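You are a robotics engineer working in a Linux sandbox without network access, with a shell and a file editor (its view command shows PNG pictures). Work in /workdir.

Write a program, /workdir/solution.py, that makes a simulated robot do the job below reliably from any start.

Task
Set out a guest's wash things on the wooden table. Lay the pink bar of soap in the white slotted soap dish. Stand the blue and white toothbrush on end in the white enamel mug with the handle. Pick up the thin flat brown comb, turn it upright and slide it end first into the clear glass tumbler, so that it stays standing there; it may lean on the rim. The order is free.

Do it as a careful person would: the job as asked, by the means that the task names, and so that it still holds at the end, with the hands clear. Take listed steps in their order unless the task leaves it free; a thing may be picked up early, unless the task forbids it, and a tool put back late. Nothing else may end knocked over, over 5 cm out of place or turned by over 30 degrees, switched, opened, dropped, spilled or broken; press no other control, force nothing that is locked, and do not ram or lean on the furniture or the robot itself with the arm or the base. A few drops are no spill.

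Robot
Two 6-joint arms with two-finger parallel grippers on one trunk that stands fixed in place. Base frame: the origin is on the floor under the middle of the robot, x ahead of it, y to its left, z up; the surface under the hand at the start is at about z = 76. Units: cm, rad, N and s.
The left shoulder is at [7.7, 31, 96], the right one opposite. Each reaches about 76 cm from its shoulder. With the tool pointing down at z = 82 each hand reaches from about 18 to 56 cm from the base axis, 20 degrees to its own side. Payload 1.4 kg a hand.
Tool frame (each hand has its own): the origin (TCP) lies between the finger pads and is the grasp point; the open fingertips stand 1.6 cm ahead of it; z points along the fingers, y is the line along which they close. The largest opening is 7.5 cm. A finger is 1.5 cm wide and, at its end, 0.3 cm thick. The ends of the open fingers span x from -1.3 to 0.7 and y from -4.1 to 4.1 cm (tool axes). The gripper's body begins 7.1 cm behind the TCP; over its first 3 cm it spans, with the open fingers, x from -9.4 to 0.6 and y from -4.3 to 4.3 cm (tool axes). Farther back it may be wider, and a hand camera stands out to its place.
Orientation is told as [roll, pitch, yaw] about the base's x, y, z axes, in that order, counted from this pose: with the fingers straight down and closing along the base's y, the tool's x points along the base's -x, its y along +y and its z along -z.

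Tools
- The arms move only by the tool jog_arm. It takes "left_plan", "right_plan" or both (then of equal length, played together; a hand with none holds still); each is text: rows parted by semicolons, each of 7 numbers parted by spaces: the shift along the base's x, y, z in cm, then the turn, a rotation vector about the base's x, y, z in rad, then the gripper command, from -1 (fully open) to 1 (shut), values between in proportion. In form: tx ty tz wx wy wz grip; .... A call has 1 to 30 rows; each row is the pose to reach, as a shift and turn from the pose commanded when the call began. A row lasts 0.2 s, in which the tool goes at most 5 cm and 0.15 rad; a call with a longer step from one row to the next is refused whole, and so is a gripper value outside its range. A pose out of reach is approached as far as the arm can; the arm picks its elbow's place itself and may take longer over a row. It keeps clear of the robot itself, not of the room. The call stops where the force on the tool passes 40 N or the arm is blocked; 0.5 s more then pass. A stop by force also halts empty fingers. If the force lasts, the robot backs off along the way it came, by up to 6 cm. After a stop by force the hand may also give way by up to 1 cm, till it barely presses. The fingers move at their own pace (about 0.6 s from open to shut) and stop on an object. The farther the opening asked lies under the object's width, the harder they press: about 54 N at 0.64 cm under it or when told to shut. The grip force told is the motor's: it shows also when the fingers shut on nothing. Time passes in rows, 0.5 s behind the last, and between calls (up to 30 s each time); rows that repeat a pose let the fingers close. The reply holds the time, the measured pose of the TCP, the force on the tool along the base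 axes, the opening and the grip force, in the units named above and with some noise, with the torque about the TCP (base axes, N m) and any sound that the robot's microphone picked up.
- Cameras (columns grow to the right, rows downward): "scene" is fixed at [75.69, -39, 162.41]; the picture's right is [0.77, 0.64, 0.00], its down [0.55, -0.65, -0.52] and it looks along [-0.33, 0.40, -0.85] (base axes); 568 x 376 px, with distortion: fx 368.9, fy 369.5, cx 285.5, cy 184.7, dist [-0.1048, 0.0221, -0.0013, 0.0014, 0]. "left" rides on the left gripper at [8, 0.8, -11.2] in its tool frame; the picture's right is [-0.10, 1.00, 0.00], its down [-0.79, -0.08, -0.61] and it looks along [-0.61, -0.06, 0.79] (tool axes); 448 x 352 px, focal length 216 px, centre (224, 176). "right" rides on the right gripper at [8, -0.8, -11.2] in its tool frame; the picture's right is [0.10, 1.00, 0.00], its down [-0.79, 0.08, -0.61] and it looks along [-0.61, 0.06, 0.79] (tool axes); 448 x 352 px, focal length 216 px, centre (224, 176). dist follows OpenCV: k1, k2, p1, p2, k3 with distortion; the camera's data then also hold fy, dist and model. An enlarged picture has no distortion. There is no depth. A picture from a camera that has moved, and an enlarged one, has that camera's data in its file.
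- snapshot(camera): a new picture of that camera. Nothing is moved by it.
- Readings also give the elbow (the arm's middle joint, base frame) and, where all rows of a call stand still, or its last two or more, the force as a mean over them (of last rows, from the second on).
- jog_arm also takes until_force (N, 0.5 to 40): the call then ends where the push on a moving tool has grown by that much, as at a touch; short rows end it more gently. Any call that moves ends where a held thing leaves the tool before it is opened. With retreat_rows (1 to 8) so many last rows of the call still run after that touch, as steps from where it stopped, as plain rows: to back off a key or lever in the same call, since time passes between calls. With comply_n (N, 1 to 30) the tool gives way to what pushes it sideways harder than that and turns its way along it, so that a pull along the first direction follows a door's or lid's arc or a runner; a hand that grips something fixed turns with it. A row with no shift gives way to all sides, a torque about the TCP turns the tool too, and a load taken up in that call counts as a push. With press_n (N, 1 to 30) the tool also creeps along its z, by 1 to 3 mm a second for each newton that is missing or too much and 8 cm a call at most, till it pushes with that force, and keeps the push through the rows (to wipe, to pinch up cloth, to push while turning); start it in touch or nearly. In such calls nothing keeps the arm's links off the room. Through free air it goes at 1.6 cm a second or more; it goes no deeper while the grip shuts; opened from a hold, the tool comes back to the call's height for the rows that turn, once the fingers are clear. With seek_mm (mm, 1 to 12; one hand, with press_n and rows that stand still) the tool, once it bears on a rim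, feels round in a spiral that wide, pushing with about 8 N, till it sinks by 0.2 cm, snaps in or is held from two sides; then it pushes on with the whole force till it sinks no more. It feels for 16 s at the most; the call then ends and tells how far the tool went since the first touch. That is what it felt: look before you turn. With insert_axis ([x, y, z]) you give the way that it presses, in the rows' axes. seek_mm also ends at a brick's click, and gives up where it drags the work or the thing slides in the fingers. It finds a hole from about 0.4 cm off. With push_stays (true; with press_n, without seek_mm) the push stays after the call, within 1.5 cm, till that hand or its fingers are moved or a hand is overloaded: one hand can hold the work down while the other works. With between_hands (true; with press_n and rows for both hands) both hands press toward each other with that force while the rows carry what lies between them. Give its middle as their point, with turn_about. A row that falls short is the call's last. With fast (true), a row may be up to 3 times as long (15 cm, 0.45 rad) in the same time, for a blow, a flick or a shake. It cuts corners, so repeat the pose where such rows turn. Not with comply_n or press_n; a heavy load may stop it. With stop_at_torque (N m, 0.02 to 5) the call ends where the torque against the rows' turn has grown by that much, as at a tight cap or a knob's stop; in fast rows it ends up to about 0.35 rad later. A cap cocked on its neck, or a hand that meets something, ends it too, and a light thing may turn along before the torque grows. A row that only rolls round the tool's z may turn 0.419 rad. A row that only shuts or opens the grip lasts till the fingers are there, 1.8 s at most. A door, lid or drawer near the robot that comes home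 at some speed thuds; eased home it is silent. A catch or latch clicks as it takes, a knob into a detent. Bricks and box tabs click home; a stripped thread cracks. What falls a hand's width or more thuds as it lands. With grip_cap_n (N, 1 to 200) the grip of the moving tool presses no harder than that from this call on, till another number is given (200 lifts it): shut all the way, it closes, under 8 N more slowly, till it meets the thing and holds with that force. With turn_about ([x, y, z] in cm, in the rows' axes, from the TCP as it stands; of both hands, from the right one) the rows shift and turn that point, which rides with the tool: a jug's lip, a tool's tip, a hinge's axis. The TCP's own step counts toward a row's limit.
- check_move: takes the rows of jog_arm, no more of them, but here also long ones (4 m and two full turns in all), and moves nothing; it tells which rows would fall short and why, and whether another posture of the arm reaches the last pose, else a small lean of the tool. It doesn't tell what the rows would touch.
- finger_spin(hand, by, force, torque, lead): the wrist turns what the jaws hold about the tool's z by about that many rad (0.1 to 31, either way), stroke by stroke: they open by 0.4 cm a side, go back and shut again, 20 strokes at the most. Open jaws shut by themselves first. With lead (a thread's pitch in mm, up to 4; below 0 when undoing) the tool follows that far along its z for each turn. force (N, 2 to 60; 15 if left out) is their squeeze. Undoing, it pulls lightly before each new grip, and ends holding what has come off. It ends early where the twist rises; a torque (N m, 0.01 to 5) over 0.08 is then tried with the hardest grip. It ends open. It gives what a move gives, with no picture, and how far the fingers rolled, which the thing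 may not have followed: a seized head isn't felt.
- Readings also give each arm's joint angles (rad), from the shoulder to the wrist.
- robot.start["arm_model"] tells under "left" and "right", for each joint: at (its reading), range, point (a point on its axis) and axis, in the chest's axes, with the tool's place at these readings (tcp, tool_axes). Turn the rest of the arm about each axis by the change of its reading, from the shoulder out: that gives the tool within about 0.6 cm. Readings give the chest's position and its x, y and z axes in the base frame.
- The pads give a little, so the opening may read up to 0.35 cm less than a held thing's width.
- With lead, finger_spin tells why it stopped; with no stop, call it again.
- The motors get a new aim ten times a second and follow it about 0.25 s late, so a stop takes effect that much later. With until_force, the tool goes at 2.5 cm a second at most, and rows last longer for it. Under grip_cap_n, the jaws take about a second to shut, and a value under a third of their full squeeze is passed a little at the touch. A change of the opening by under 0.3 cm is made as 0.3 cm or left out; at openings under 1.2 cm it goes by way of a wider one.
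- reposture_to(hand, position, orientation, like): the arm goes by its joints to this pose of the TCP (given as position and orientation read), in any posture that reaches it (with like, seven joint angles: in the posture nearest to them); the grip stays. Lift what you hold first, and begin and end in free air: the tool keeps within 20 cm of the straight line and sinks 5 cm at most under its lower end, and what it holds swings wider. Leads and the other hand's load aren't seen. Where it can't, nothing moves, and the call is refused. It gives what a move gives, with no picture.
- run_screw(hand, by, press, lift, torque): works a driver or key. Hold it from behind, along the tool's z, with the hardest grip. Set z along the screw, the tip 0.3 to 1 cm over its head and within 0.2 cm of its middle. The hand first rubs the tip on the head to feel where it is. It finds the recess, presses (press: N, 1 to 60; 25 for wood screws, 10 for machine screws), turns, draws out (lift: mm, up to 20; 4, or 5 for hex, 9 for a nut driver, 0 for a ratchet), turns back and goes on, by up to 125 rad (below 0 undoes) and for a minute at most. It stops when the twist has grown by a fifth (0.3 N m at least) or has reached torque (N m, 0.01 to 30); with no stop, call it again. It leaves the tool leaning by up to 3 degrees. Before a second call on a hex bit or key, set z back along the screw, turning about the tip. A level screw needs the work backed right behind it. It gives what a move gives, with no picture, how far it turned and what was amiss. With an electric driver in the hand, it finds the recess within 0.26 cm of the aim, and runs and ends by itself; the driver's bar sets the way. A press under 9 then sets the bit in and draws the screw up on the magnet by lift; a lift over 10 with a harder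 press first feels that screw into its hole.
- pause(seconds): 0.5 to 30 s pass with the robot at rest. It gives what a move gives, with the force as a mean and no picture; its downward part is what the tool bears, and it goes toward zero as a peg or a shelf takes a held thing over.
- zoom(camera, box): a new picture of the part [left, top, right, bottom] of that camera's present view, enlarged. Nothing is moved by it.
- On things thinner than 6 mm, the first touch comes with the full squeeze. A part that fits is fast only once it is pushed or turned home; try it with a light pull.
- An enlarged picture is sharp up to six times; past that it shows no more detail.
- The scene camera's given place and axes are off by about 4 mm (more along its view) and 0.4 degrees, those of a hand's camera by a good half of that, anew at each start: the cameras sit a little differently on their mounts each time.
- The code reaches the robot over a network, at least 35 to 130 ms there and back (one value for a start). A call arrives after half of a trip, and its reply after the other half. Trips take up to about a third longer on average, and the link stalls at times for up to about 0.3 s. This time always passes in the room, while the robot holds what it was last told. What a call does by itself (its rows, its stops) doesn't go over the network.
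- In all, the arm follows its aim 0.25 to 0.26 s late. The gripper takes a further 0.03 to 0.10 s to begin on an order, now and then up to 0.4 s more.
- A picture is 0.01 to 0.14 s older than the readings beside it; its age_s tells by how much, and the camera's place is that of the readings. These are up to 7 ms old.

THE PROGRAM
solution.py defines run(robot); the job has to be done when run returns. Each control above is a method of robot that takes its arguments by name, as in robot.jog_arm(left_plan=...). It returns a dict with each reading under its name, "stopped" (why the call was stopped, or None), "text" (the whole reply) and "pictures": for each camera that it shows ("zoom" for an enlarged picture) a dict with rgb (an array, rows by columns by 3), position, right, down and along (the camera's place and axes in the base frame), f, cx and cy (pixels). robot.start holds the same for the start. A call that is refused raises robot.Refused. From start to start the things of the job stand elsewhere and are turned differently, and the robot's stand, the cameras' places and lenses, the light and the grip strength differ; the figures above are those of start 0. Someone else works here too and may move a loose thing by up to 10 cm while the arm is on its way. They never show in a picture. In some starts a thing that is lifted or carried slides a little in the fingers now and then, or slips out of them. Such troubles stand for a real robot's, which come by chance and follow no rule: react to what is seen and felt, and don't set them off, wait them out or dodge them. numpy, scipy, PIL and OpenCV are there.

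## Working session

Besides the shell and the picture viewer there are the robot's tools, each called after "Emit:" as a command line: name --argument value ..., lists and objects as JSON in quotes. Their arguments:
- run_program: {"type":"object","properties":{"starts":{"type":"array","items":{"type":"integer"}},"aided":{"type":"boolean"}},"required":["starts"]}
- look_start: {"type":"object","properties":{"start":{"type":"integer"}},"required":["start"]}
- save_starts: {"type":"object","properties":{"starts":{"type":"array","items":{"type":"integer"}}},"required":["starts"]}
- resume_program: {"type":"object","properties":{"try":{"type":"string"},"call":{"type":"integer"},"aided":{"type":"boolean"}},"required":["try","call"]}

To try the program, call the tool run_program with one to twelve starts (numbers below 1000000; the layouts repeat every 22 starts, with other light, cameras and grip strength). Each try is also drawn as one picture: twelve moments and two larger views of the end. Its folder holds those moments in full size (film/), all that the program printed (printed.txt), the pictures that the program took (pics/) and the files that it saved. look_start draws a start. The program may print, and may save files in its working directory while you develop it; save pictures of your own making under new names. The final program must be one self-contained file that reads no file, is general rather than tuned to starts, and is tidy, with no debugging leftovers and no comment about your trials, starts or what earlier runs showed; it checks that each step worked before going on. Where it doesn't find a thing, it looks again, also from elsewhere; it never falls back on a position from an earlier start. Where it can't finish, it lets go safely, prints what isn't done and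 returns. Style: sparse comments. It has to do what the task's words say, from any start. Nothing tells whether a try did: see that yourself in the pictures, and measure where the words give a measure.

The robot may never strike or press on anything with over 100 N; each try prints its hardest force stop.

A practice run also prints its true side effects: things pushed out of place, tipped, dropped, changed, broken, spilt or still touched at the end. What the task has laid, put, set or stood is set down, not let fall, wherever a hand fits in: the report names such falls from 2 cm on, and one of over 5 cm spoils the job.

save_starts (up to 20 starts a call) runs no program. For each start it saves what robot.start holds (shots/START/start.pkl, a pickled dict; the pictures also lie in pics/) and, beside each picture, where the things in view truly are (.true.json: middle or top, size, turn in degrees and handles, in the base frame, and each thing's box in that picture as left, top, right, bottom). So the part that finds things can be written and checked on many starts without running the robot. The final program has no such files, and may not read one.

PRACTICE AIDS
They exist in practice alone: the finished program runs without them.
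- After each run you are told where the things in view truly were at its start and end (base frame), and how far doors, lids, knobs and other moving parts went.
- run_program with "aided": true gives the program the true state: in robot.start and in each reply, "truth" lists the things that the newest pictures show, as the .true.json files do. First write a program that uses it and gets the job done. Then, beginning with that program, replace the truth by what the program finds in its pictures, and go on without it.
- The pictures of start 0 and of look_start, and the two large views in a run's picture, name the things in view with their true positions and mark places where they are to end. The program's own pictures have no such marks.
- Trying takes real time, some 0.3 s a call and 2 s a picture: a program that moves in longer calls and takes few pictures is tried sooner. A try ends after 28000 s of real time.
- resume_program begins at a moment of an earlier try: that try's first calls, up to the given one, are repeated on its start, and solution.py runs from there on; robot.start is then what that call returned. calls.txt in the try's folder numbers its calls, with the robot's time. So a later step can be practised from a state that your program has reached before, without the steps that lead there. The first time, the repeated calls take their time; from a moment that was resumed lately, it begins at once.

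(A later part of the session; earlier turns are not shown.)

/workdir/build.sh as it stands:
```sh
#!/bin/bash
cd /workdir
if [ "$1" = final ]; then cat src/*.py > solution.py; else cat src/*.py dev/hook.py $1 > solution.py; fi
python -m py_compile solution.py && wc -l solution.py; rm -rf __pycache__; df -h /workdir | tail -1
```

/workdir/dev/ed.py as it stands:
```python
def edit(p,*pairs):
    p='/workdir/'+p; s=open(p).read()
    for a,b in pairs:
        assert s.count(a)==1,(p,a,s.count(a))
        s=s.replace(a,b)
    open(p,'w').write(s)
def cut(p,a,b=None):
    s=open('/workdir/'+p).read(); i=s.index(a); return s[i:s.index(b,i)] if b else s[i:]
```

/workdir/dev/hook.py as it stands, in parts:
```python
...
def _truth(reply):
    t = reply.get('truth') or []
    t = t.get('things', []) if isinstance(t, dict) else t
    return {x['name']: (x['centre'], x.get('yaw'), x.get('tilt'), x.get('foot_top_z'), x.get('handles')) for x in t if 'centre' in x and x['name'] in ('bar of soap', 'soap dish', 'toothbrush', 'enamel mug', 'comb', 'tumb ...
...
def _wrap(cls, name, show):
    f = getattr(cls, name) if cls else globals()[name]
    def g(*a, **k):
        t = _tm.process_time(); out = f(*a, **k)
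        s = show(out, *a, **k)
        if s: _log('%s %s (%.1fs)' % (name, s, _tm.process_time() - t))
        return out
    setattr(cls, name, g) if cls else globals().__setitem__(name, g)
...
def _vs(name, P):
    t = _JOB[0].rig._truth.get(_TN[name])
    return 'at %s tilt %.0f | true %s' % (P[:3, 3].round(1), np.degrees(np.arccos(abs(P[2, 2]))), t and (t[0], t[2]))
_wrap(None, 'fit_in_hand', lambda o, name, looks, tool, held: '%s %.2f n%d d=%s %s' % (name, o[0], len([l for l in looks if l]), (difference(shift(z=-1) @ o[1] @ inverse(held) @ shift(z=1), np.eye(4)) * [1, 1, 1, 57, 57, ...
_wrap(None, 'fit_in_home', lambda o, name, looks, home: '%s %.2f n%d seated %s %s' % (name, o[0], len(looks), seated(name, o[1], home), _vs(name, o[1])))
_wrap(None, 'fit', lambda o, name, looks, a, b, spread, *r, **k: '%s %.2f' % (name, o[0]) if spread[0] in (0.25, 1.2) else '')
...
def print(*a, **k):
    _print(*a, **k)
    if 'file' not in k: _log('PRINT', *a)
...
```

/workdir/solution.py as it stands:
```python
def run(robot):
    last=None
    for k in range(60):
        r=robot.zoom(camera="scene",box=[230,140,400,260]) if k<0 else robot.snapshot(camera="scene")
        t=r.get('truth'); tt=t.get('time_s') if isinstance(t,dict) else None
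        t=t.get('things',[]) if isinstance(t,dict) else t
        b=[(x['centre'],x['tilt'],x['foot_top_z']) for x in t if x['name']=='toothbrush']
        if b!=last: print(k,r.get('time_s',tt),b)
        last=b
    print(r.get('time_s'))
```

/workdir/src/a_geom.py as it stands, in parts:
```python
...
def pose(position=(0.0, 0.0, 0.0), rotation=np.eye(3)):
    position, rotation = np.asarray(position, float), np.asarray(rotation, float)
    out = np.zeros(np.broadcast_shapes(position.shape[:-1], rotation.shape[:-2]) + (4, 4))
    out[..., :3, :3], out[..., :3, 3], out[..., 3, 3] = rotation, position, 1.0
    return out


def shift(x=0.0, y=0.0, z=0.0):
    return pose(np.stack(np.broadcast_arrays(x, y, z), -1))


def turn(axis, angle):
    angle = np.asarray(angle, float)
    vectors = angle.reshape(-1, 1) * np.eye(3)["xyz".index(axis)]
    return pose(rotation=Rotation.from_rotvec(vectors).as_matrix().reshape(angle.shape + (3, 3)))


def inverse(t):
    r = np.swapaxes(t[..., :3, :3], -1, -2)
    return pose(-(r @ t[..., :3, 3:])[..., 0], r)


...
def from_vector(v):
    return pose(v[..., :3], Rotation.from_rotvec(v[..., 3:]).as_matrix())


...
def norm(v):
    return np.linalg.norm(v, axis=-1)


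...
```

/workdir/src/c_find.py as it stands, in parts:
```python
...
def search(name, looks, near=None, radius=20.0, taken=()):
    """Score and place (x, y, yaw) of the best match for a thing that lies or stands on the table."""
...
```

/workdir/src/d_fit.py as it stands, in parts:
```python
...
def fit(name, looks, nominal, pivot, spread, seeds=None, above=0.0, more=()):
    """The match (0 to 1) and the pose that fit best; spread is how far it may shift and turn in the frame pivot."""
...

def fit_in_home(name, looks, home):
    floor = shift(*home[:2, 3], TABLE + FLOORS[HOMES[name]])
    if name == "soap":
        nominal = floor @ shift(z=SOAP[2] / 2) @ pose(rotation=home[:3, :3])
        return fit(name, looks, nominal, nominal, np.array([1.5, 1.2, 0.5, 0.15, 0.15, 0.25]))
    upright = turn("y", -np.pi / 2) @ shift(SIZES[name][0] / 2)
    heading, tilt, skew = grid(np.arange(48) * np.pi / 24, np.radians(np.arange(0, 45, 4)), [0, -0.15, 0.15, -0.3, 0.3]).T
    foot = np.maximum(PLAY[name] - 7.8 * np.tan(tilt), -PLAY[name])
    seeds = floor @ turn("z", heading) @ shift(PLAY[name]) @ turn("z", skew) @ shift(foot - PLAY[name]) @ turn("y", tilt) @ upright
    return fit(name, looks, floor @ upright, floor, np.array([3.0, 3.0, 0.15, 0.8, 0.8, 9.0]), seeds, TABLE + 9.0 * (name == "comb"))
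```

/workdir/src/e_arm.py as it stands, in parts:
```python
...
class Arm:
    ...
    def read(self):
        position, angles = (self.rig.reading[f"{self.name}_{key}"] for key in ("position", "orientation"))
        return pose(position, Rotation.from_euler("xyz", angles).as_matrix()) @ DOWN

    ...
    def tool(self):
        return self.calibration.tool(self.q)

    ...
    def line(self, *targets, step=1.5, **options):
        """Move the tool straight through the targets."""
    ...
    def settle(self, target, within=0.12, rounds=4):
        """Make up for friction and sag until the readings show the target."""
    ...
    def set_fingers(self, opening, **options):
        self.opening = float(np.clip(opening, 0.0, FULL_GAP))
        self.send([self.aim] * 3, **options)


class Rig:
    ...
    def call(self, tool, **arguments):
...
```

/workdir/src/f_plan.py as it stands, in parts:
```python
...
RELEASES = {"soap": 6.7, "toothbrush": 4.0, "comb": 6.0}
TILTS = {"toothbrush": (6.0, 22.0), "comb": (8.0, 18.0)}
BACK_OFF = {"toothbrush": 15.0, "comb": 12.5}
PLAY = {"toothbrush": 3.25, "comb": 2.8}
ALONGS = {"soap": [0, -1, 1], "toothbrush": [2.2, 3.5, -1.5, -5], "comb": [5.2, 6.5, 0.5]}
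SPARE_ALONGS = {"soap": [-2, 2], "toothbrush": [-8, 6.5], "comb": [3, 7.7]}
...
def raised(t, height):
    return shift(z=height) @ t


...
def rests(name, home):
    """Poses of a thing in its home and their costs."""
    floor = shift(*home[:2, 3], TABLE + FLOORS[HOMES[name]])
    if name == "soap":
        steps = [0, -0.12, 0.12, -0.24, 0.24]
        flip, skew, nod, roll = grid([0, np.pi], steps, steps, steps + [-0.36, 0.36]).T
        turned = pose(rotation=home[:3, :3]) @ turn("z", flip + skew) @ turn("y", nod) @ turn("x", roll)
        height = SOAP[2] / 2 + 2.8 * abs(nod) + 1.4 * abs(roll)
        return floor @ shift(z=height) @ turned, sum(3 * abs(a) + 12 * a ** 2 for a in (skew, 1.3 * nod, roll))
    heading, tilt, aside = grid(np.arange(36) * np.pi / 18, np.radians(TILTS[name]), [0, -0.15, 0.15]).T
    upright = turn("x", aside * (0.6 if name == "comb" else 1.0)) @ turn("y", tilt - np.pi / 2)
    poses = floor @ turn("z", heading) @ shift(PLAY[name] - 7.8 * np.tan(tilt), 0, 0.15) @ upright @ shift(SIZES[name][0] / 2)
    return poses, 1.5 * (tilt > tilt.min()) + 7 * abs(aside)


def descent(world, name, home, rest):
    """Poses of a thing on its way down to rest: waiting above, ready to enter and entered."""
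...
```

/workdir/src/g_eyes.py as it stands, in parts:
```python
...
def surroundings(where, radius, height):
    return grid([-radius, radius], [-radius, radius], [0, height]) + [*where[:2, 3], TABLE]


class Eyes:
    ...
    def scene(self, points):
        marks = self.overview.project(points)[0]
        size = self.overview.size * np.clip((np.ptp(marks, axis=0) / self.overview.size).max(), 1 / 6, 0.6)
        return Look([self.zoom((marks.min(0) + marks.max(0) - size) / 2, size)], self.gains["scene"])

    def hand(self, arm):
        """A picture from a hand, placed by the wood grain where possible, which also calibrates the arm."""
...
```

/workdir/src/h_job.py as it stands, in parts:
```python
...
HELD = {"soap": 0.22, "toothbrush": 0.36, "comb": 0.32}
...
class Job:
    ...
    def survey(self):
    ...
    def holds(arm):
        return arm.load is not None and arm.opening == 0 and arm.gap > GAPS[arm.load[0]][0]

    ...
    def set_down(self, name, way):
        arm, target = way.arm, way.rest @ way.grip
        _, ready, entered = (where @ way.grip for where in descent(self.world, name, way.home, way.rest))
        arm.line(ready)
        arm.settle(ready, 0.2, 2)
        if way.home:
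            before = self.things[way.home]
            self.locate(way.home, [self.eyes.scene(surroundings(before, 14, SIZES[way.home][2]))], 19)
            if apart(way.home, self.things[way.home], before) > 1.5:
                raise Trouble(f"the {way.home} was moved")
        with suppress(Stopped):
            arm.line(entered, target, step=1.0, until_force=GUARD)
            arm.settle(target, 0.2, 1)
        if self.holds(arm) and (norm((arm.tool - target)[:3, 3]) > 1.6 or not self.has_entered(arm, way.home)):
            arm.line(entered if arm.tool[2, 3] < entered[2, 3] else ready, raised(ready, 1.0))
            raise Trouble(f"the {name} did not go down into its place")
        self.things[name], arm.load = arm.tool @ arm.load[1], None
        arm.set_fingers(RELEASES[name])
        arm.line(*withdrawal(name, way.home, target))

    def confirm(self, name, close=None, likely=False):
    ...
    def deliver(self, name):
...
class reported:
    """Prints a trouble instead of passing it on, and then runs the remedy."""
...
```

```bash
cd /workdir && ls runs/029_start20/pics | grep png | sed -n '53,60p' | tr '\n' ' '; python3 - <<'E'
import cv2,numpy as np,glob
d='/workdir/runs/029_start20/pics/'
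ims=[cv2.imread(d+f+'.png') for f in ('183_right','184_zoom','187_right','189_zoom')]
print([i.shape for i in ims])
ims=[cv2.resize(i,(int(i.shape[1]*400/i.shape[0]),400)) for i in ims]
cv2.imwrite('/workdir/dev/m.png',np.vstack([np.hstack(ims[:2]),cv2.resize(np.hstack(ims[2:]),np.hstack(ims[:2]).shape[1::-1])]))
E
```

```text
174_right.png 175_zoom.png 179_zoom.png 183_right.png 184_zoom.png 187_right.png 189_zoom.png 197_right.png [(352, 448, 3), (377, 568, 3), (352, 448, 3), (377, 568, 3)]
```

View /workdir/dev/m.png

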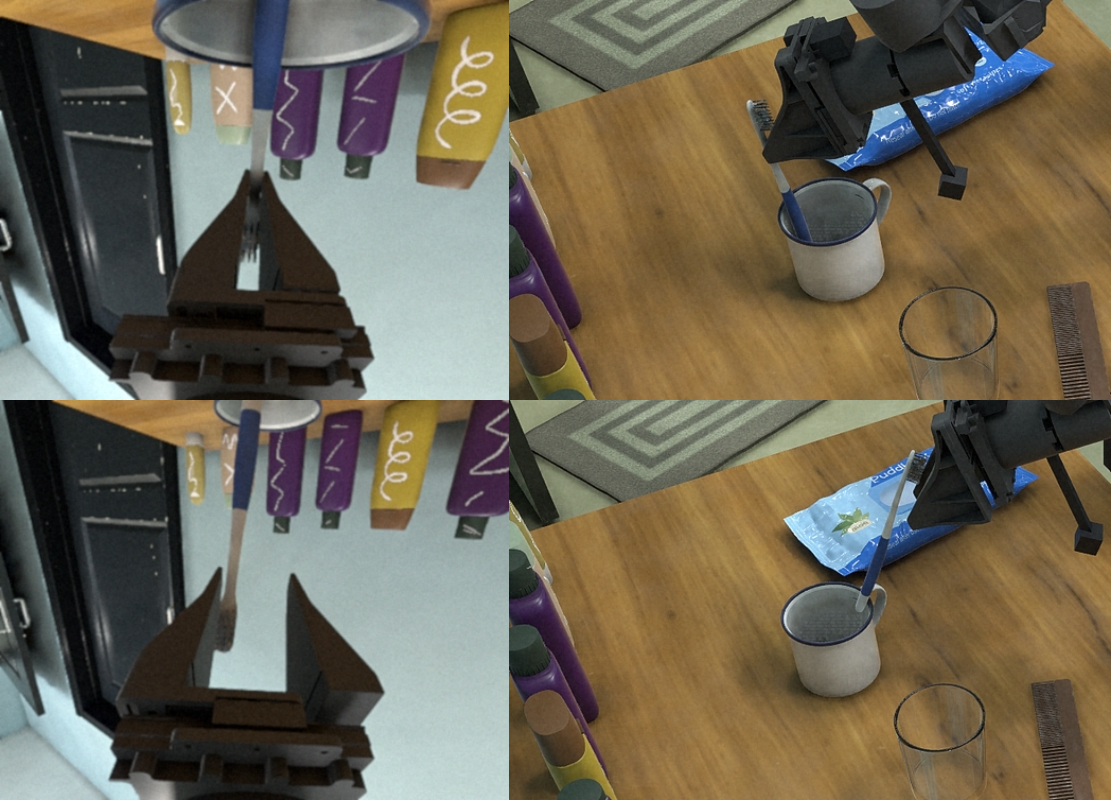

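```bash
cd /workdir && cat > dev/e1.py <<'E'
import sys; sys.path.insert(0,'/workdir/dev')
from ed import *
edit('src/f_plan.py',
 ('TILTS = {"toothbrush": (6.0, 22.0),','TILTS = {"toothbrush": (6.5, 22.0),'),
 ('PLAY = {"toothbrush": 3.25, "comb": 2.8}','PLAY = {"toothbrush": 3.25, "comb": 2.8}\nNUDGE = {"toothbrush": 0.3, "comb": 0.0}'),
 ('''    poses = floor @ turn("z", heading) @ shift(PLAY[name] - 7.8 * np.tan(tilt), 0, 0.15) @ upright @ shift(SIZES[name][0] / 2)
''','''    foot = shift(PLAY[name] + NUDGE[name] - 7.8 * np.tan(tilt), 0, 0.15)
    poses = floor @ turn("z", heading) @ foot @ upright @ shift(SIZES[name][0] / 2)
'''))
edit('src/d_fit.py',
 ('''def fit_in_home(''','''def fit_let_go(name, looks, tool, held):
    """How far a long thing that stands between the open fingers has toppled toward one of them."""
    foot = pose((tool @ held @ shift(-SIZES[name][0] / 2))[:3, 3], tool[:3, :3])
    axis = np.cross(UP, tool[:3, 1]) @ tool[:3, :3]
    swings = from_vector(np.outer(np.linspace(-0.2, 0.2, 41), np.r_[0, 0, 0, axis / norm(axis)]))
    spread = np.array([0.3, 0.4, 0.3, 0.15, 0.06, 0.15])
    score, where = fit(name, looks, tool @ held, foot, spread, foot @ swings @ inverse(foot) @ tool @ held)
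    return score, (inverse(tool) @ where @ inverse(held))[1, 3]


def fit_in_home('''))
edit('src/h_job.py',
 ('''        self.things[name], arm.load = arm.tool @ arm.load[1], None
        arm.set_fingers(RELEASES[name])
        arm.line(*withdrawal(name, way.home, target))
''','''        self.release(arm, way.home, target)

    def release(self, arm, home, target):
        """Let go and withdraw. A toothbrush that topples against a finger would be dragged along and is stood anew."""
        (name, held), arm.load = arm.load, None
        for retry in (True, True, False):
            self.things[name] = arm.tool @ held
            arm.set_fingers(RELEASES[name])
            if home != "mug" or not retry:
                break
            looks = [self.eyes.hand(arm), self.eyes.scene(surroundings(self.things[home], 11, SIZES[name][0]))]
            score, aside = fit_let_go(name, looks, arm.tool, held)
            if score < 0.5 * HELD[name] or abs(aside) < 0.9:
                break
            target = target @ shift(y=0.7 * np.sign(aside))
            arm.set_fingers(0.0)
            arm.settle(target, 0.2, 3)
        arm.line(*withdrawal(name, home, target))
'''))
edit('dev/hook.py',("_wrap(None, 'fit_in_home'","""_wrap(None, 'fit_let_go', lambda o, name, looks, tool, held: '%s %.2f aside %.2f %s' % (name, o[0], o[1], _vs(name, tool @ held)))
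_wrap(None, 'fit_in_home'"""))
E
python3 dev/e1.py && cat > dev/lean.py <<'E'

# ======== lean experiment
_D=[0.0]; _W=[None]; _O=[]
_rests=rests
def rests(name, home):
    p,c=_rests(name,home)
    if name!='toothbrush': return p,c
    c=np.where(c>0.01, 50, c)
    return p@shift(-1.7)@turn('z',np.radians(_D[0]))@shift(1.7),c
_sd=Job.set_down
def _mysd(self,name,way):
    _sd(self,name,way); _W[0]=way,_W[0]
Job.set_down=_mysd
_wd=withdrawal
def withdrawal(name,home,tool):
    if tool.ndim==2: _W[0]=tool
    return _wd(name,home,tool)
_flg=fit_let_go
def fit_let_go(*a):
    o=_flg(*a); _O.append('[%.2f %.1f]'%o); return o
Job.confirm=lambda self,name,close=None,likely=False: not likely
def _run(robot):
    job=Job(robot); job.survey()
    with reported():
      for d in (0,2,-2,4,-4,6,-6):
        _D[0]=d; job.done.clear(); job.deliver('toothbrush')
        way,target=_W[0]; arm=way.arm
        job.rig.call('pause',seconds=3)
        job.eyes.scene(surroundings(job.things['mug'],12,20)); t=job.rig._truth.get('toothbrush')
        _O.append('%g:%s/%s'%(d,t and t[2],t and t[0][2]))
        if not t or not 85<t[0][2]<86.5 or not way.home: break
        target=raised(target,-0.25)
        arm.opening=4.0; arm.line(_wd('toothbrush','mug',target)[0],target); arm.settle(target,0.2,2)
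        arm.set_fingers(0.0,grip_cap_n=45); arm.load='toothbrush',inverse(way.grip); job.things.pop('toothbrush')
        if not job.holds(arm): break
        arm.line(raised(target,3),descent(job.world,'toothbrush','mug',way.rest)[0]@way.grip)
    print(*_O)
E
./build.sh dev/lean.py
```

```text
1869 solution.py
/dev/vda        252G  7.1G   75G   9% /
```

Emit:
run_program --starts '[200,208,20,132]' --aided true

```text
start 200: the program ran to its end; ended at 106 s after 70 calls; force stops 0; side effects: none; picture: runs/031_start200/film.png
truly, at the start (base frame, cm): bar of soap middle [43.4, 6.9, 77.5], turned -95.0 degrees; soap dish top [54.7, -1.6, 77.0], turned 116.0 degrees; toothbrush middle [27.0, -37.2, 76.8], turned -53.0 degrees; comb middle [32.7, -4.2, 76.2], turned 107.0 degrees; tumbler top [28.3, -19.3, 77.2], turned -98.0 degrees; tumbler middle [28.3, -19.3, 80.6], turned -98.0 degrees; sponge middle [50.0, 37.0, 77.6]; nail brush middle [48.0, 49.0, 77.7], turned -15.0 degrees; enamel mug middle [52.2, -35.9, 80.0], turned 142.0 degrees; wipes pack flap middle [37.7, -55.3, 79.7], turned to -0.0 degrees (shut 0.0, open 176.0); wipes pack middle [37.7, -55.3, 77.8], turned -170.0 degrees; wet wipe middle [37.8, -55.8, 78.3], its own corners [[45.8, -49.2, 78.3], [28.0, -52.2, 78.3], [28.7, -55.9, 78.4], [46.4, -52.9, 78.4]], 66% lying open; waste tub middle [63.0, 55.0, 81.3], turned -90.0 degrees; soap dish middle [54.7, -1.6, 77.2], turned 116.0 degrees
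truly, at the end (base frame, cm): bar of soap middle [43.4, 6.9, 77.5], turned -95.0 degrees; soap dish top [54.7, -1.6, 77.0], turned 116.0 degrees; toothbrush middle [56.4, -36.1, 83.7], turned 9.0 degrees; comb middle [32.7, -4.2, 76.2], turned 107.0 degrees; enamel mug middle [52.6, -35.8, 80.0], turned 142.0 degrees; wipes pack flap middle [37.7, -55.3, 79.7], turned to -0.0 degrees (shut 0.0, open 176.0); wet wipe middle [37.8, -55.8, 78.3], its own corners [[45.8, -49.2, 78.3], [28.0, -52.2, 78.3], [28.7, -55.9, 78.4], [46.4, -52.9, 78.4]], 66% lying open; wipes pack middle [37.7, -55.3, 77.8], turned -170.0 degrees; tumbler middle [28.3, -19.3, 80.6], turned -98.0 degrees; bottle cap middle [79.0, -44.7, 93.2], turned -90.0 degrees; tall lotion bottle middle [79.0, -44.7, 84.6], turned -90.0 degrees; bottle cap middle [80.4, -35.9, 92.0], turned -88.0 degrees; body wash bottle lid middle [78.9, -54.8, 88.9], turned to -0.0 degrees (shut 0.0, open 150.0); slim lotion bottle middle [80.4, -35.9, 84.0], turned -88.0 degrees; body wash bottle middle [78.9, -54.8, 82.1], turned -89.0 degrees; shampoo bottle lid middle [80.4, -26.6, 91.5], turned to -0.0 degrees (shut 0.0, open 150.0)
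truly, parts that move: wipes pack flap turns from 0 (shut) to 176 (open) degrees: -0 at the start, -0 to -0 on the way, -0 at the end; shampoo bottle lid turns from 0 (shut) to 150 (open) degrees: -0 at the start, -0 to -0 on the way, -0 at the end; body wash bottle lid turns from 0 (shut) to 150 (open) degrees: -0 at the start, -0 to -0 on the way, -0 at the end
[0.31 -1.3] [0.08 -1.8] 0:48/83.7

start 208: the program ran to its end; ended at 203 s after 134 calls; force stops 0; side effects: none; picture: runs/031_start208/film.png
truly, at the start (base frame, cm): bar of soap middle [60.1, 24.5, 77.5], turned 117.0 degrees; soap dish top [58.6, 0.8, 77.0], turned 127.0 degrees; toothbrush middle [23.9, -25.1, 76.8], turned -13.0 degrees; comb middle [31.8, 3.3, 76.2], turned -85.0 degrees; tumbler top [44.3, 4.4, 77.2], turned -18.0 degrees; nail brush middle [48.0, 49.0, 77.7], turned -15.0 degrees; tumbler middle [44.3, 4.4, 80.6], turned -18.0 degrees; sponge middle [50.0, 37.0, 77.6]; enamel mug middle [56.3, -28.2, 80.0], turned 174.0 degrees; soap dish middle [58.6, 0.8, 77.2], turned 127.0 degrees; waste tub middle [63.0, 55.0, 81.3], turned -90.0 degrees
truly, at the end (base frame, cm): bar of soap middle [60.1, 24.5, 77.5], turned 117.0 degrees; soap dish top [58.6, 0.8, 77.0], turned 127.0 degrees; toothbrush middle [58.1, -31.1, 83.2], turned -96.0 degrees; comb middle [31.8, 3.3, 76.2], turned -85.0 degrees; enamel mug middle [57.5, -27.8, 80.0], turned 174.0 degrees; wipes pack flap middle [37.7, -55.3, 79.7], turned to -0.0 degrees (shut 0.0, open 176.0); wet wipe middle [37.8, -55.8, 78.3], its own corners [[45.8, -49.2, 78.3], [28.0, -52.2, 78.3], [28.7, -55.9, 78.4], [46.4, -52.9, 78.4]], 66% lying open; wipes pack middle [37.7, -55.4, 77.8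], turned -170.0 degrees; bottle cap middle [80.4, -35.9, 92.0], turned -88.0 degrees; bottle cap middle [79.0, -44.7, 93.2], turned -90.0 degrees; shampoo bottle lid middle [80.3, -26.6, 91.5], turned to -0.0 degrees (shut 0.0, open 150.0); slim lotion bottle middle [80.4, -35.9, 84.0], turned -88.0 degrees; tall lotion bottle middle [79.0, -44.7, 84.6], turned -90.0 degrees; shampoo bottle middle [80.3, -26.6, 83.3], turned -88.0 degrees; bottle cap middle [80.1, -16.2, 92.4], turned -87.0 degrees; body wash bottle lid middle [78.8, -54.8, 88.9], turned to -0.0 degrees (shut 0.0, open 150.0)
truly, parts that move: wipes pack flap turns from 0 (shut) to 176 (open) degrees: -0 at the start, -0 to -0 on the way, -0 at the end; soap pump slides from 0 (shut) to 13 (open) mm: -0 at the start, -0 to -0 on the way, -0 at the end; shampoo bottle lid turns from 0 (shut) to 150 (open) degrees: -0 at the start, -0 to -0 on the way, -0 at the end; body wash bottle lid turns from 0 (shut) to 150 (open) degrees: -0 at the start, -0 to -0 on the way, -0 at the end
Trouble: the toothbrush is not where it was.
[0.33 0.0] 0:85/85.9 [0.34 -0.1] 2:85/85.9 [0.31 -1.3] [0.32 -1.2] -2:132/83.2

start 20: the program ran to its end; ended at 153 s after 95 calls; force stops 0; side effects: none; picture: runs/031_start20/film.png
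truly, at the start (base frame, cm): bar of soap middle [53.4, 15.1, 77.5], turned -103.0 degrees; soap dish top [58.2, 1.0, 77.0], turned 12.0 degrees; toothbrush middle [25.3, -20.4, 76.8], turned 38.0 degrees; comb middle [40.6, -10.4, 76.2], turned 68.0 degrees; sponge middle [50.0, 42.0, 77.6]; nail brush middle [48.0, 54.0, 77.7], turned -15.0 degrees; tumbler middle [51.7, -12.2, 80.6], turned -99.0 degrees; enamel mug middle [53.3, -31.6, 80.0], turned -155.0 degrees; wipes pack flap middle [37.7, -50.3, 79.7], turned to -0.0 degrees (shut 0.0, open 176.0); wipes pack middle [37.7, -50.4, 77.8], turned -170.0 degrees; wet wipe middle [37.8, -50.8, 78.3], its own corners [[45.8, -44.2, 78.3], [28.0, -47.2, 78.3], [28.7, -50.9, 78.4], [46.4, -47.9, 78.4]], 66% lying open; soap dish middle [58.2, 1.0, 77.2], turned 12.0 degrees
truly, at the end (base frame, cm): bar of soap middle [53.4, 15.1, 77.5], turned -103.0 degrees; soap dish top [58.2, 1.0, 77.0], turned 12.0 degrees; toothbrush middle [57.9, -32.1, 83.7], turned -10.0 degrees; comb middle [40.6, -10.4, 76.2], turned 68.0 degrees; enamel mug middle [54.0, -31.8, 80.0], turned -157.0 degrees; tumbler middle [51.7, -12.2, 80.6], turned -99.0 degrees; bottle cap middle [80.4, -30.9, 92.0], turned -88.0 degrees; tall lotion bottle middle [79.0, -39.7, 84.6], turned -90.0 degrees; slim lotion bottle middle [80.4, -30.9, 84.0], turned -88.0 degrees; bottle cap middle [79.0, -39.7, 93.2], turned -90.0 degrees; shampoo bottle lid middle [80.3, -21.6, 91.5], turned to -0.0 degrees (shut 0.0, open 150.0); shampoo bottle middle [80.3, -21.6, 83.3], turned -88.0 degrees; body wash bottle lid middle [78.8, -49.8, 88.9], turned to -0.0 degrees (shut 0.0, open 150.0); body wash bottle middle [78.8, -49.8, 82.1], turned -89.0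 degrees; wipes pack flap middle [37.7, -50.3, 79.7], turned to -0.0 degrees (shut 0.0, open 176.0); wipes pack middle [37.7, -50.4, 77.8], turned -170.0 degrees
truly, parts that move: wipes pack flap turns from 0 (shut) to 176 (open) degrees: -0 at the start, -0 to -0 on the way, -0 at the end; shampoo bottle lid turns from 0 (shut) to 150 (open) degrees: -0 at the start, -0 to -0 on the way, -0 at the end; body wash bottle lid turns from 0 (shut) to 150 (open) degrees: -0 at the start, -0 to -0 on the way, -0 at the end
[0.35 0.1] 0:84/85.9 [0.29 1.4] [0.28 -0.3] 2:82/85.9

start 132: the program ran to its end; ended at 179 s after 125 calls; force stops 0; side effects: none; picture: runs/031_start132/film.png
truly, at the start (base frame, cm): bar of soap middle [58.4, 22.8, 77.5], turned -79.0 degrees; soap dish top [61.2, 0.7, 77.0], turned -6.0 degrees; toothbrush middle [39.5, -26.6, 76.8], turned -84.0 degrees; mug top [58.5, -27.4, 76.4], turned -179.0 degrees; comb middle [34.1, 13.7, 76.2], turned 7.0 degrees; tumbler middle [35.6, -2.4, 80.6], turned -108.0 degrees; enamel mug middle [57.0, -27.4, 80.0], turned -179.0 degrees; nail brush middle [53.0, 54.0, 77.7], turned -15.0 degrees; sponge middle [55.0, 42.0, 77.6]; wipes pack flap middle [42.7, -50.3, 79.7], turned to -0.0 degrees (shut 0.0, open 176.0); wipes pack middle [42.7, -50.4, 77.8], turned -170.0 degrees; wet wipe middle [42.8, -50.8, 78.3], its own corners [[50.8, -44.2, 78.3], [33.0, -47.2, 78.3], [33.7, -50.9, 78.4], [51.4, -47.9, 78.4]], 66% lying open; soap dish middle [61.2, 0.7, 77.2], turned -6.0 degrees
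truly, at the end (base frame, cm): bar of soap middle [58.4, 22.8, 77.5], turned -79.0 degrees; soap dish top [61.2, 0.7, 77.0], turned -6.0 degrees; toothbrush middle [61.6, -28.8, 83.8], turned -39.0 degrees; mug top [59.2, -27.6, 76.4], turned -180.0 degrees; comb middle [34.1, 13.7, 76.2], turned 7.0 degrees; enamel mug middle [57.7, -27.6, 80.0], turned -180.0 degrees; wipes pack flap middle [42.7, -50.3, 79.7], turned to -0.0 degrees (shut 0.0, open 176.0); tumbler middle [35.6, -2.4, 80.6], turned -108.0 degrees; wipes pack middle [42.7, -50.4, 77.8], turned -170.0 degrees; wet wipe middle [42.8, -50.8, 78.3], its own corners [[50.8, -44.2, 78.3], [33.0, -47.2, 78.3], [33.7, -50.9, 78.4], [51.4, -47.9, 78.4]], 66% lying open; soap dish middle [61.2, 0.7, 77.2], turned -6.0 degrees; shampoo bottle lid middle [85.3, -21.6, 91.5], turned to -0.0 degrees (shut 0.0, open 150.0); bottle cap middle [85.4, -30.9, 92.0], turned -88.0 degrees; bottle cap middle [84.0, -39.7, 93.2], turned -90.0 degrees; shampoo bottle middle [85.3, -21.6, 83.3], turned -88.0 degrees; slim lotion bottle middle [85.4, -30.9, 84.0], turned -88.0 degrees
truly, parts that move: wipes pack flap turns from 0 (shut) to 176 (open) degrees: -0 at the start, -0 to -0 on the way, -0 at the end; shampoo bottle lid turns from 0 (shut) to 150 (open) degrees: -0 at the start, -0 to -0 on the way, -0 at the end; body wash bottle lid turns from 0 (shut) to 150 (open) degrees: -0 at the start, -0 to -0 on the way, -0 at the end
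[0.33 -0.0] 0:83/85.9 [0.30 0.1] 2:84/85.9 [0.24 -1.3] [0.07 -1.2] -2:49/83.8
```

```bash
cd /workdir && cat > dev/e1.py <<'E'
import sys; sys.path.insert(0,'/workdir/dev')
from ed import *
edit('src/d_fit.py',
 (cut('src/d_fit.py','def fit_let_go(','def fit_in_home('),'''def fit_let_go(name, looks, where):
    """The match, and how far a long thing that was let go upright has toppled to its side."""
    foot = where @ shift(-SIZES[name][0] / 2)
    seeds = foot @ turn("z", np.linspace(-0.2, 0.2, 41)) @ inverse(foot) @ where
    score, seen = fit(name, looks, where, foot, np.array([0.3, 0.4, 0.3, 0.15, 0.06, 0.15]), seeds)
    return score, (inverse(where) @ seen @ shift(2.5))[1, 3]


'''))
edit('src/h_job.py',
 ('fit_let_go(name, looks, arm.tool, held)','fit_let_go(name, looks, self.things[name])'),
 ('''            target = target @ shift(y=0.7 * np.sign(aside))
            arm.set_fingers(0.0)
            arm.settle(target, 0.2, 3)
''','''            rim = self.things[name] @ shift(SIZES[home][2] - SIZES[name][0] / 2)
            target = rim @ turn("y", 0.05) @ turn("z", -0.045 * np.sign(aside)) @ inverse(rim) @ target
            arm.set_fingers(0.0)
            arm.settle(target, 0.15, 3)
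'''))
edit('dev/hook.py',("lambda o, name, looks, tool, held: '%s %.2f aside %.2f %s' % (name, o[0], o[1], _vs(name, tool @ held))","lambda o, name, looks, w: '%s %.2f aside %.2f %s' % (name, o[0], o[1], _vs(name, w))"))
E
python3 dev/e1.py && sed -i 's/(0,2,-2,4,-4,6,-6)/(0,-3,3,-4,4,-6,6)/' dev/lean.py && ./build.sh dev/lean.py
```

```text
1868 solution.py
/dev/vda        252G  7.3G   74G   9% /
```

Emit:
run_program --starts '[200,208,20,132]' --aided true

```text
start 200: the program ran to its end; ended at 110 s after 71 calls; force stops 0; side effects: none; picture: runs/032_start200/film.png
truly, at the start (base frame, cm): bar of soap middle [43.4, 6.9, 77.5], turned -95.0 degrees; soap dish top [54.7, -1.6, 77.0], turned 116.0 degrees; toothbrush middle [27.0, -37.2, 76.8], turned -53.0 degrees; comb middle [32.7, -4.2, 76.2], turned 107.0 degrees; tumbler top [28.3, -19.3, 77.2], turned -98.0 degrees; tumbler middle [28.3, -19.3, 80.6], turned -98.0 degrees; sponge middle [50.0, 37.0, 77.6]; nail brush middle [48.0, 49.0, 77.7], turned -15.0 degrees; enamel mug middle [52.2, -35.9, 80.0], turned 142.0 degrees; wipes pack flap middle [37.7, -55.3, 79.7], turned to -0.0 degrees (shut 0.0, open 176.0); wipes pack middle [37.7, -55.3, 77.8], turned -170.0 degrees; wet wipe middle [37.8, -55.8, 78.3], its own corners [[45.8, -49.2, 78.3], [28.0, -52.2, 78.3], [28.7, -55.9, 78.4], [46.4, -52.9, 78.4]], 66% lying open; waste tub middle [63.0, 55.0, 81.3], turned -90.0 degrees; soap dish middle [54.7, -1.6, 77.2], turned 116.0 degrees
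truly, at the end (base frame, cm): bar of soap middle [43.4, 6.9, 77.5], turned -95.0 degrees; soap dish top [54.7, -1.6, 77.0], turned 116.0 degrees; toothbrush middle [55.9, -35.3, 83.7], turned 36.0 degrees; comb middle [32.7, -4.2, 76.2], turned 107.0 degrees; enamel mug middle [52.5, -35.9, 80.0], turned 143.0 degrees; wipes pack flap middle [37.7, -55.3, 79.7], turned to -0.0 degrees (shut 0.0, open 176.0); wet wipe middle [37.8, -55.8, 78.3], its own corners [[45.8, -49.2, 78.3], [28.0, -52.2, 78.3], [28.7, -55.9, 78.4], [46.4, -52.9, 78.4]], 66% lying open; wipes pack middle [37.7, -55.3, 77.8], turned -170.0 degrees; tumbler middle [28.3, -19.3, 80.6], turned -98.0 degrees; bottle cap middle [79.0, -44.7, 93.2], turned -90.0 degrees; tall lotion bottle middle [79.0, -44.7, 84.6], turned -90.0 degrees; bottle cap middle [80.4, -35.9, 92.0], turned -88.0 degrees; body wash bottle lid middle [78.9, -54.8, 88.9], turned to -0.0 degrees (shut 0.0, open 150.0); slim lotion bottle middle [80.4, -35.9, 84.0], turned -88.0 degrees; shampoo bottle lid middle [80.4, -26.6, 91.5], turned to -0.0 degrees (shut 0.0, open 150.0); body wash bottle middle [78.9, -54.8, 82.1], turned -89.0 degrees
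truly, parts that move: wipes pack flap turns from 0 (shut) to 176 (open) degrees: -0 at the start, -0 to -0 on the way, -0 at the end; shampoo bottle lid turns from 0 (shut) to 150 (open) degrees: -0 at the start, -0 to -0 on the way, -0 at the end; body wash bottle lid turns from 0 (shut) to 150 (open) degrees: -0 at the start, -0 to -0 on the way, -0 at the end
[0.29 -1.6] [0.09 2.0] 0:48/83.7

start 208: the program ran to its end; ended at 184 s after 122 calls; force stops 0; side effects: none; picture: runs/032_start208/film.png
truly, at the start (base frame, cm): bar of soap middle [60.1, 24.5, 77.5], turned 117.0 degrees; soap dish top [58.6, 0.8, 77.0], turned 127.0 degrees; toothbrush middle [23.9, -25.1, 76.8], turned -13.0 degrees; comb middle [31.8, 3.3, 76.2], turned -85.0 degrees; tumbler top [44.3, 4.4, 77.2], turned -18.0 degrees; nail brush middle [48.0, 49.0, 77.7], turned -15.0 degrees; tumbler middle [44.3, 4.4, 80.6], turned -18.0 degrees; sponge middle [50.0, 37.0, 77.6]; enamel mug middle [56.3, -28.2, 80.0], turned 174.0 degrees; soap dish middle [58.6, 0.8, 77.2], turned 127.0 degrees; waste tub middle [63.0, 55.0, 81.3], turned -90.0 degrees
truly, at the end (base frame, cm): bar of soap middle [60.1, 24.5, 77.5], turned 117.0 degrees; soap dish top [58.6, 0.8, 77.0], turned 127.0 degrees; toothbrush middle [61.2, -28.8, 83.7], turned -13.0 degrees; comb middle [31.8, 3.3, 76.2], turned -85.0 degrees; enamel mug middle [57.1, -28.2, 80.0], turned 172.0 degrees; soap dish middle [58.6, 0.8, 77.2], turned 127.0 degrees; shampoo bottle lid middle [80.3, -26.6, 91.5], turned to -0.0 degrees (shut 0.0, open 150.0); tumbler middle [44.3, 4.4, 80.6], turned -18.0 degrees; bottle cap middle [80.1, -16.2, 92.4], turned -87.0 degrees; shampoo bottle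 middle [80.3, -26.6, 83.3], turned -88.0 degrees; bottle cap middle [80.4, -35.9, 92.0], turned -88.0 degrees; wide lotion bottle middle [80.1, -16.2, 84.2], turned -87.0 degrees; slim lotion bottle middle [80.4, -35.9, 84.0], turned -88.0 degrees; bottle cap middle [79.0, -44.7, 93.2], turned -90.0 degrees; wipes pack middle [37.7, -55.4, 77.8], turned -170.0 degrees; face wash tube middle [80.3, -7.8, 83.3], turned -82.0 degrees
truly, parts that move: wipes pack flap turns from 0 (shut) to 176 (open) degrees: -0 at the start, -0 to -0 on the way, -0 at the end; soap pump slides from 0 (shut) to 13 (open) mm: -0 at the start, -0 to -0 on the way, -0 at the end; shampoo bottle lid turns from 0 (shut) to 150 (open) degrees: -0 at the start, -0 to -0 on the way, -0 at the end; body wash bottle lid turns from 0 (shut) to 150 (open) degrees: -0 at the start, -0 to -0 on the way, -0 at the end
[0.32 -0.1] 0:84/85.9 [0.30 -2.1] [0.34 -0.3] -3:78/85.8 [0.26 1.5] [0.07 2.7] 3:48/83.7

start 20: the program ran to its end; ended at 169 s after 107 calls; force stops 0; side effects: none; picture: runs/032_start20/film.png
truly, at the start (base frame, cm): bar of soap middle [53.4, 15.1, 77.5], turned -103.0 degrees; soap dish top [58.2, 1.0, 77.0], turned 12.0 degrees; toothbrush middle [25.3, -20.4, 76.8], turned 38.0 degrees; comb middle [40.6, -10.4, 76.2], turned 68.0 degrees; sponge middle [50.0, 42.0, 77.6]; nail brush middle [48.0, 54.0, 77.7], turned -15.0 degrees; tumbler middle [51.7, -12.2, 80.6], turned -99.0 degrees; enamel mug middle [53.3, -31.6, 80.0], turned -155.0 degrees; wipes pack flap middle [37.7, -50.3, 79.7], turned to -0.0 degrees (shut 0.0, open 176.0); wipes pack middle [37.7, -50.4, 77.8], turned -170.0 degrees; wet wipe middle [37.8, -50.8, 78.3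], its own corners [[45.8, -44.2, 78.3], [28.0, -47.2, 78.3], [28.7, -50.9, 78.4], [46.4, -47.9, 78.4]], 66% lying open; soap dish middle [58.2, 1.0, 77.2], turned 12.0 degrees
truly, at the end (base frame, cm): bar of soap middle [53.4, 15.1, 77.5], turned -103.0 degrees; soap dish top [58.2, 1.0, 77.0], turned 12.0 degrees; toothbrush middle [57.3, -32.3, 83.7], turned -28.0 degrees; comb middle [40.6, -10.4, 76.2], turned 68.0 degrees; enamel mug middle [53.6, -31.7, 80.0], turned -156.0 degrees; tumbler middle [51.7, -12.2, 80.6], turned -99.0 degrees; wipes pack flap middle [37.7, -50.3, 79.7], turned to -0.0 degrees (shut 0.0, open 176.0); wet wipe middle [37.8, -50.8, 78.3], its own corners [[45.8, -44.2, 78.3], [28.0, -47.2, 78.3], [28.7, -50.9, 78.4], [46.4, -47.9, 78.4]], 66% lying open; wipes pack middle [37.7, -50.4, 77.8], turned -170.0 degrees; bottle cap middle [80.4, -30.9, 92.0], turned -88.0 degrees; shampoo bottle lid middle [80.3, -21.6, 91.5], turned to -0.0 degrees (shut 0.0, open 150.0); bottle cap middle [79.0, -39.7, 93.2], turned -90.0 degrees; soap dish middle [58.2, 1.0, 77.2], turned 12.0 degrees; slim lotion bottle middle [80.4, -30.9, 84.0], turned -88.0 degrees; shampoo bottle middle [80.3, -21.6, 83.3], turned -88.0 degrees; bottle cap middle [80.1, -11.2, 92.4], turned -87.0 degrees
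truly, parts that move: wipes pack flap turns from 0 (shut) to 176 (open) degrees: -0 at the start, -0 to -0 on the way, -0 at the end; shampoo bottle lid turns from 0 (shut) to 150 (open) degrees: -0 at the start, -0 to -0 on the way, -0 at the end; body wash bottle lid turns from 0 (shut) to 150 (open) degrees: -0 at the start, -0 to -0 on the way, -0 at the end
Trouble: the toothbrush is not where it was.
[0.37 0.1] 0:84/85.9 [0.38 -1.2] [0.18 0.4] -3:47/83.7

start 132: the program ran to its end; ended at 137 s after 94 calls; force stops 0; side effects: none; picture: runs/032_start132/film.png
truly, at the start (base frame, cm): bar of soap middle [58.4, 22.8, 77.5], turned -79.0 degrees; soap dish top [61.2, 0.7, 77.0], turned -6.0 degrees; toothbrush middle [39.5, -26.6, 76.8], turned -84.0 degrees; mug top [58.5, -27.4, 76.4], turned -179.0 degrees; comb middle [34.1, 13.7, 76.2], turned 7.0 degrees; tumbler middle [35.6, -2.4, 80.6], turned -108.0 degrees; enamel mug middle [57.0, -27.4, 80.0], turned -179.0 degrees; nail brush middle [53.0, 54.0, 77.7], turned -15.0 degrees; sponge middle [55.0, 42.0, 77.6]; wipes pack flap middle [42.7, -50.3, 79.7], turned to -0.0 degrees (shut 0.0, open 176.0); wipes pack middle [42.7, -50.4, 77.8], turned -170.0 degrees; wet wipe middle [42.8, -50.8, 78.3], its own corners [[50.8, -44.2, 78.3], [33.0, -47.2, 78.3], [33.7, -50.9, 78.4], [51.4, -47.9, 78.4]], 66% lying open; soap dish middle [61.2, 0.7, 77.2], turned -6.0 degrees
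truly, at the end (base frame, cm): bar of soap middle [58.4, 22.8, 77.5], turned -79.0 degrees; soap dish top [61.2, 0.7, 77.0], turned -6.0 degrees; toothbrush middle [61.0, -29.1, 83.8], turned -44.0 degrees; comb middle [34.1, 13.7, 76.2], turned 7.0 degrees; enamel mug middle [57.4, -27.5, 80.0], turned 180.0 degrees; tumbler middle [35.6, -2.4, 80.6], turned -108.0 degrees; wipes pack flap middle [42.7, -50.3, 79.7], turned to -0.0 degrees (shut 0.0, open 176.0); wipes pack middle [42.7, -50.4, 77.8], turned -170.0 degrees; wet wipe middle [42.8, -50.8, 78.3], its own corners [[50.8, -44.2, 78.3], [33.0, -47.2, 78.3], [33.7, -50.9, 78.4], [51.4, -47.9, 78.4]], 66% lying open; soap dish middle [61.2, 0.7, 77.2], turned -6.0 degrees; shampoo bottle lid middle [85.3, -21.6, 91.5], turned to -0.0 degrees (shut 0.0, open 150.0); bottle cap middle [85.4, -30.9, 92.0], turned -88.0 degrees; shampoo bottle middle [85.3, -21.6, 83.3], turned -88.0 degrees; bottle cap middle [84.0, -39.7, 93.2], turned -90.0 degrees; bottle cap middle [85.1, -11.2, 92.4], turned -87.0 degrees; slim lotion bottle middle [85.4, -30.9, 84.0], turned -88.0 degrees
truly, parts that move: wipes pack flap turns from 0 (shut) to 176 (open) degrees: -0 at the start, -0 to -0 on the way, -0 at the end; shampoo bottle lid turns from 0 (shut) to 150 (open) degrees: -0 at the start, -0 to -0 on the way, -0 at the end
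[0.31 0.0] 0:85/85.9 [0.11 1.3] -3:47/83.8
```

```bash
cd /workdir && ./build.sh final && awk 'length>120{print FILENAME":"FNR": "$0}' src/*.py; python3 - <<'E'
import ast,re,collections
s=open('/workdir/solution.py').read(); t=ast.parse(s)
names=collections.Counter(re.findall(r'[A-Za-z_]\w*',s))
print([n for n,c in names.items() if c==1 and re.search(r'(def |class |^|import |self\.)%s\b'%n,s,re.M) and (re.search(r'(def|class) %s\b'%n,s) or re.search(r'^%s\b.*='%n,s,re.M) or re.search(r'self\.%s\b'%n,s))])
for f in ast.walk(t):
    if isinstance(f,ast.FunctionDef):
        st={n.id for n in ast.walk(f) if isinstance(n,ast.Name) and isinstance(n.ctx,ast.Store)}|{a.arg for a in f.args.args}
        ld={n.id for n in ast.walk(f) if isinstance(n,ast.Name) and isinstance(n.ctx,ast.Load)}
        u=st-ld-{'_','self'}
        if u: print(f.name,u)
E
```

```text
1756 solution.py
/dev/vda        252G  7.5G   74G  10% /
src/b_view.py:201:         starts = [(max(found, key=lambda f: f[1])[0], 1.0), (self.align(view, grain, mask, view.camera, 4, 8, 0.1)[0], 0.2)]
src/c_find.py:74:     return np.c_[np.interp(at, way, dense[:, 0]), np.interp(at, way, dense[:, 1])], np.c_[np.cos(angles), np.sin(angles)]
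src/c_find.py:78:     return grid(np.linspace(x0, x1, int((x1 - x0) / 0.45) + 2), np.linspace(-half_width, half_width, int(half_width / 0.3) + 2))
src/c_find.py:125:     "comb": Pattern(0.3, np.pi, 0.66, [("brown", patch(-8.2, 8.2, 1.5), 0.5), ("brown", outline(19.3, 5.8, 1)[0], -0.5)],
src/c_find.py:155:         scores.append(sum(cv2.filter2D(small[cue], -1, k, borderType=cv2.BORDER_CONSTANT) for cue, k in kernels.items()))
src/d_fit.py:24:     return [along("edge", 0.3, 1.97, (0, 1)), along("teeth", 0.25, -1.95, (0, -spine)), along("teeth", 0.2, 0.27, (0, spine)),
src/d_fit.py:62:             value = blur(doubled / (power + 4e-4) * (0.4 * sigma + 0.3) if cue == "edge" else -doubled / (power + 1e-3), sigma)
src/d_fit.py:122:             steps = np.r_[best, np.repeat(best, 10, 0) + 0.4 * (best[a] - best[b]) * random.integers(0, 2, (200, 1)) + noise]
src/d_fit.py:129:     return fit(name, looks, where, where, np.array([0.6, 0.5, 0.04, 0.01, 0.004, 0.2 if name == "soap" else 0.05]), more=more)
src/d_fit.py:158:     heading, tilt, skew = grid(np.arange(48) * np.pi / 24, np.radians(np.arange(0, 45, 4)), [0, -0.15, 0.15, -0.3, 0.3]).T
src/d_fit.py:160:     seeds = floor @ turn("z", heading) @ shift(PLAY[name]) @ turn("z", skew) @ shift(foot - PLAY[name]) @ turn("y", tilt) @ upright
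src/d_fit.py:161:     return fit(name, looks, floor @ upright, floor, np.array([3.0, 3.0, 0.15, 0.8, 0.8, 9.0]), seeds, TABLE + 9.0 * (name == "comb"))
src/d_world.py:33:     square = (points ** 2).sum(-1)[..., None] + (centres ** 2).sum(-1)[..., None, :] - 2 * points @ np.swapaxes(centres, -1, -2)
src/d_world.py:94:             return np.minimum(body, prism_distance(radial - MUG_HANDLE, points, size[2] - 0.9)) if name == "mug" else body
src/e_arm.py:60:         free[..., 13:] = np.minimum(free[..., 13:], ball_distance(centres[..., 13:, :], centres[..., :6, :], radii[:6] + 0.8))
src/e_arm.py:111:         way = np.r_[0, np.cumsum(np.maximum(norm(moves[:, :3]) / step, norm(moves[:, 3:]) / min(0.045 * step, 0.135)) + 1e-6)]
src/e_arm.py:118:             if not self.send(part, **options) and (self.rig.reading["stopped"] or not self.send(between(self.aim, part[-1], 4))):
src/e_arm.py:131:         poses = np.concatenate([between(a, b, int(norm(difference(a, b)) / 0.5) + 1) for a, b in zip(corners, corners[1:])])
src/f_plan.py:32:         return shift(along, 0.0, abs(roll)) @ tool @ shift(0.1, 0.0, -0.7), 1.2 * lean ** 2 + 0.7 * abs(along) + 7 * abs(roll)
src/f_plan.py:93:     flip, side, skew, index = grid([0, np.pi][:1 + (name == "comb")], [0, -0.9, 0.9][:1 + 2 * tight], skews, range(len(holds))).T
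src/f_plan.py:185:     side, travel, yaw, lean = grid(np.arange(4) * np.pi / 2, [3, 5, 8, 11], np.arange(12) * np.pi / 6, [0, 0.3, 0.6, 0.8]).T
src/g_eyes.py:47:         steps = [np.linspace(a, b - s, max(int(np.ceil((b - a - s) / (0.9 * s))), 0) + 1) for a, b, s in zip(low, high, size)]
src/g_eyes.py:65:         placed = (norm(error[:3]) < 1.5 and norm(error[3:]) < 0.06) if len(calibration.samples) > 2 else camera is not None
src/h_job.py:102:                 tool = shift(x, y * arm.side, z) @ turn("z", np.radians(yaw) * arm.side) @ turn("y", -np.radians(lean)) @ DOWN
src/h_job.py:319:                 if score > SURE[name] * (0.73 if likely or expected else 1.0) and seated(name, where, self.things[home]):
src/h_job.py:349:             if (not spotted or seated(name, self.things[name], self.things[HOMES[name]])) and self.confirm(name, likely=True):
src/h_job.py:405:             print(f"The {name} is in the {home}." if name in self.done else f"Not done: the {name} was not seen in the {home}.")
['__enter__', '__exit__']
__missing__ {'part'}
__exit__ {'trace', 'kind'}
```

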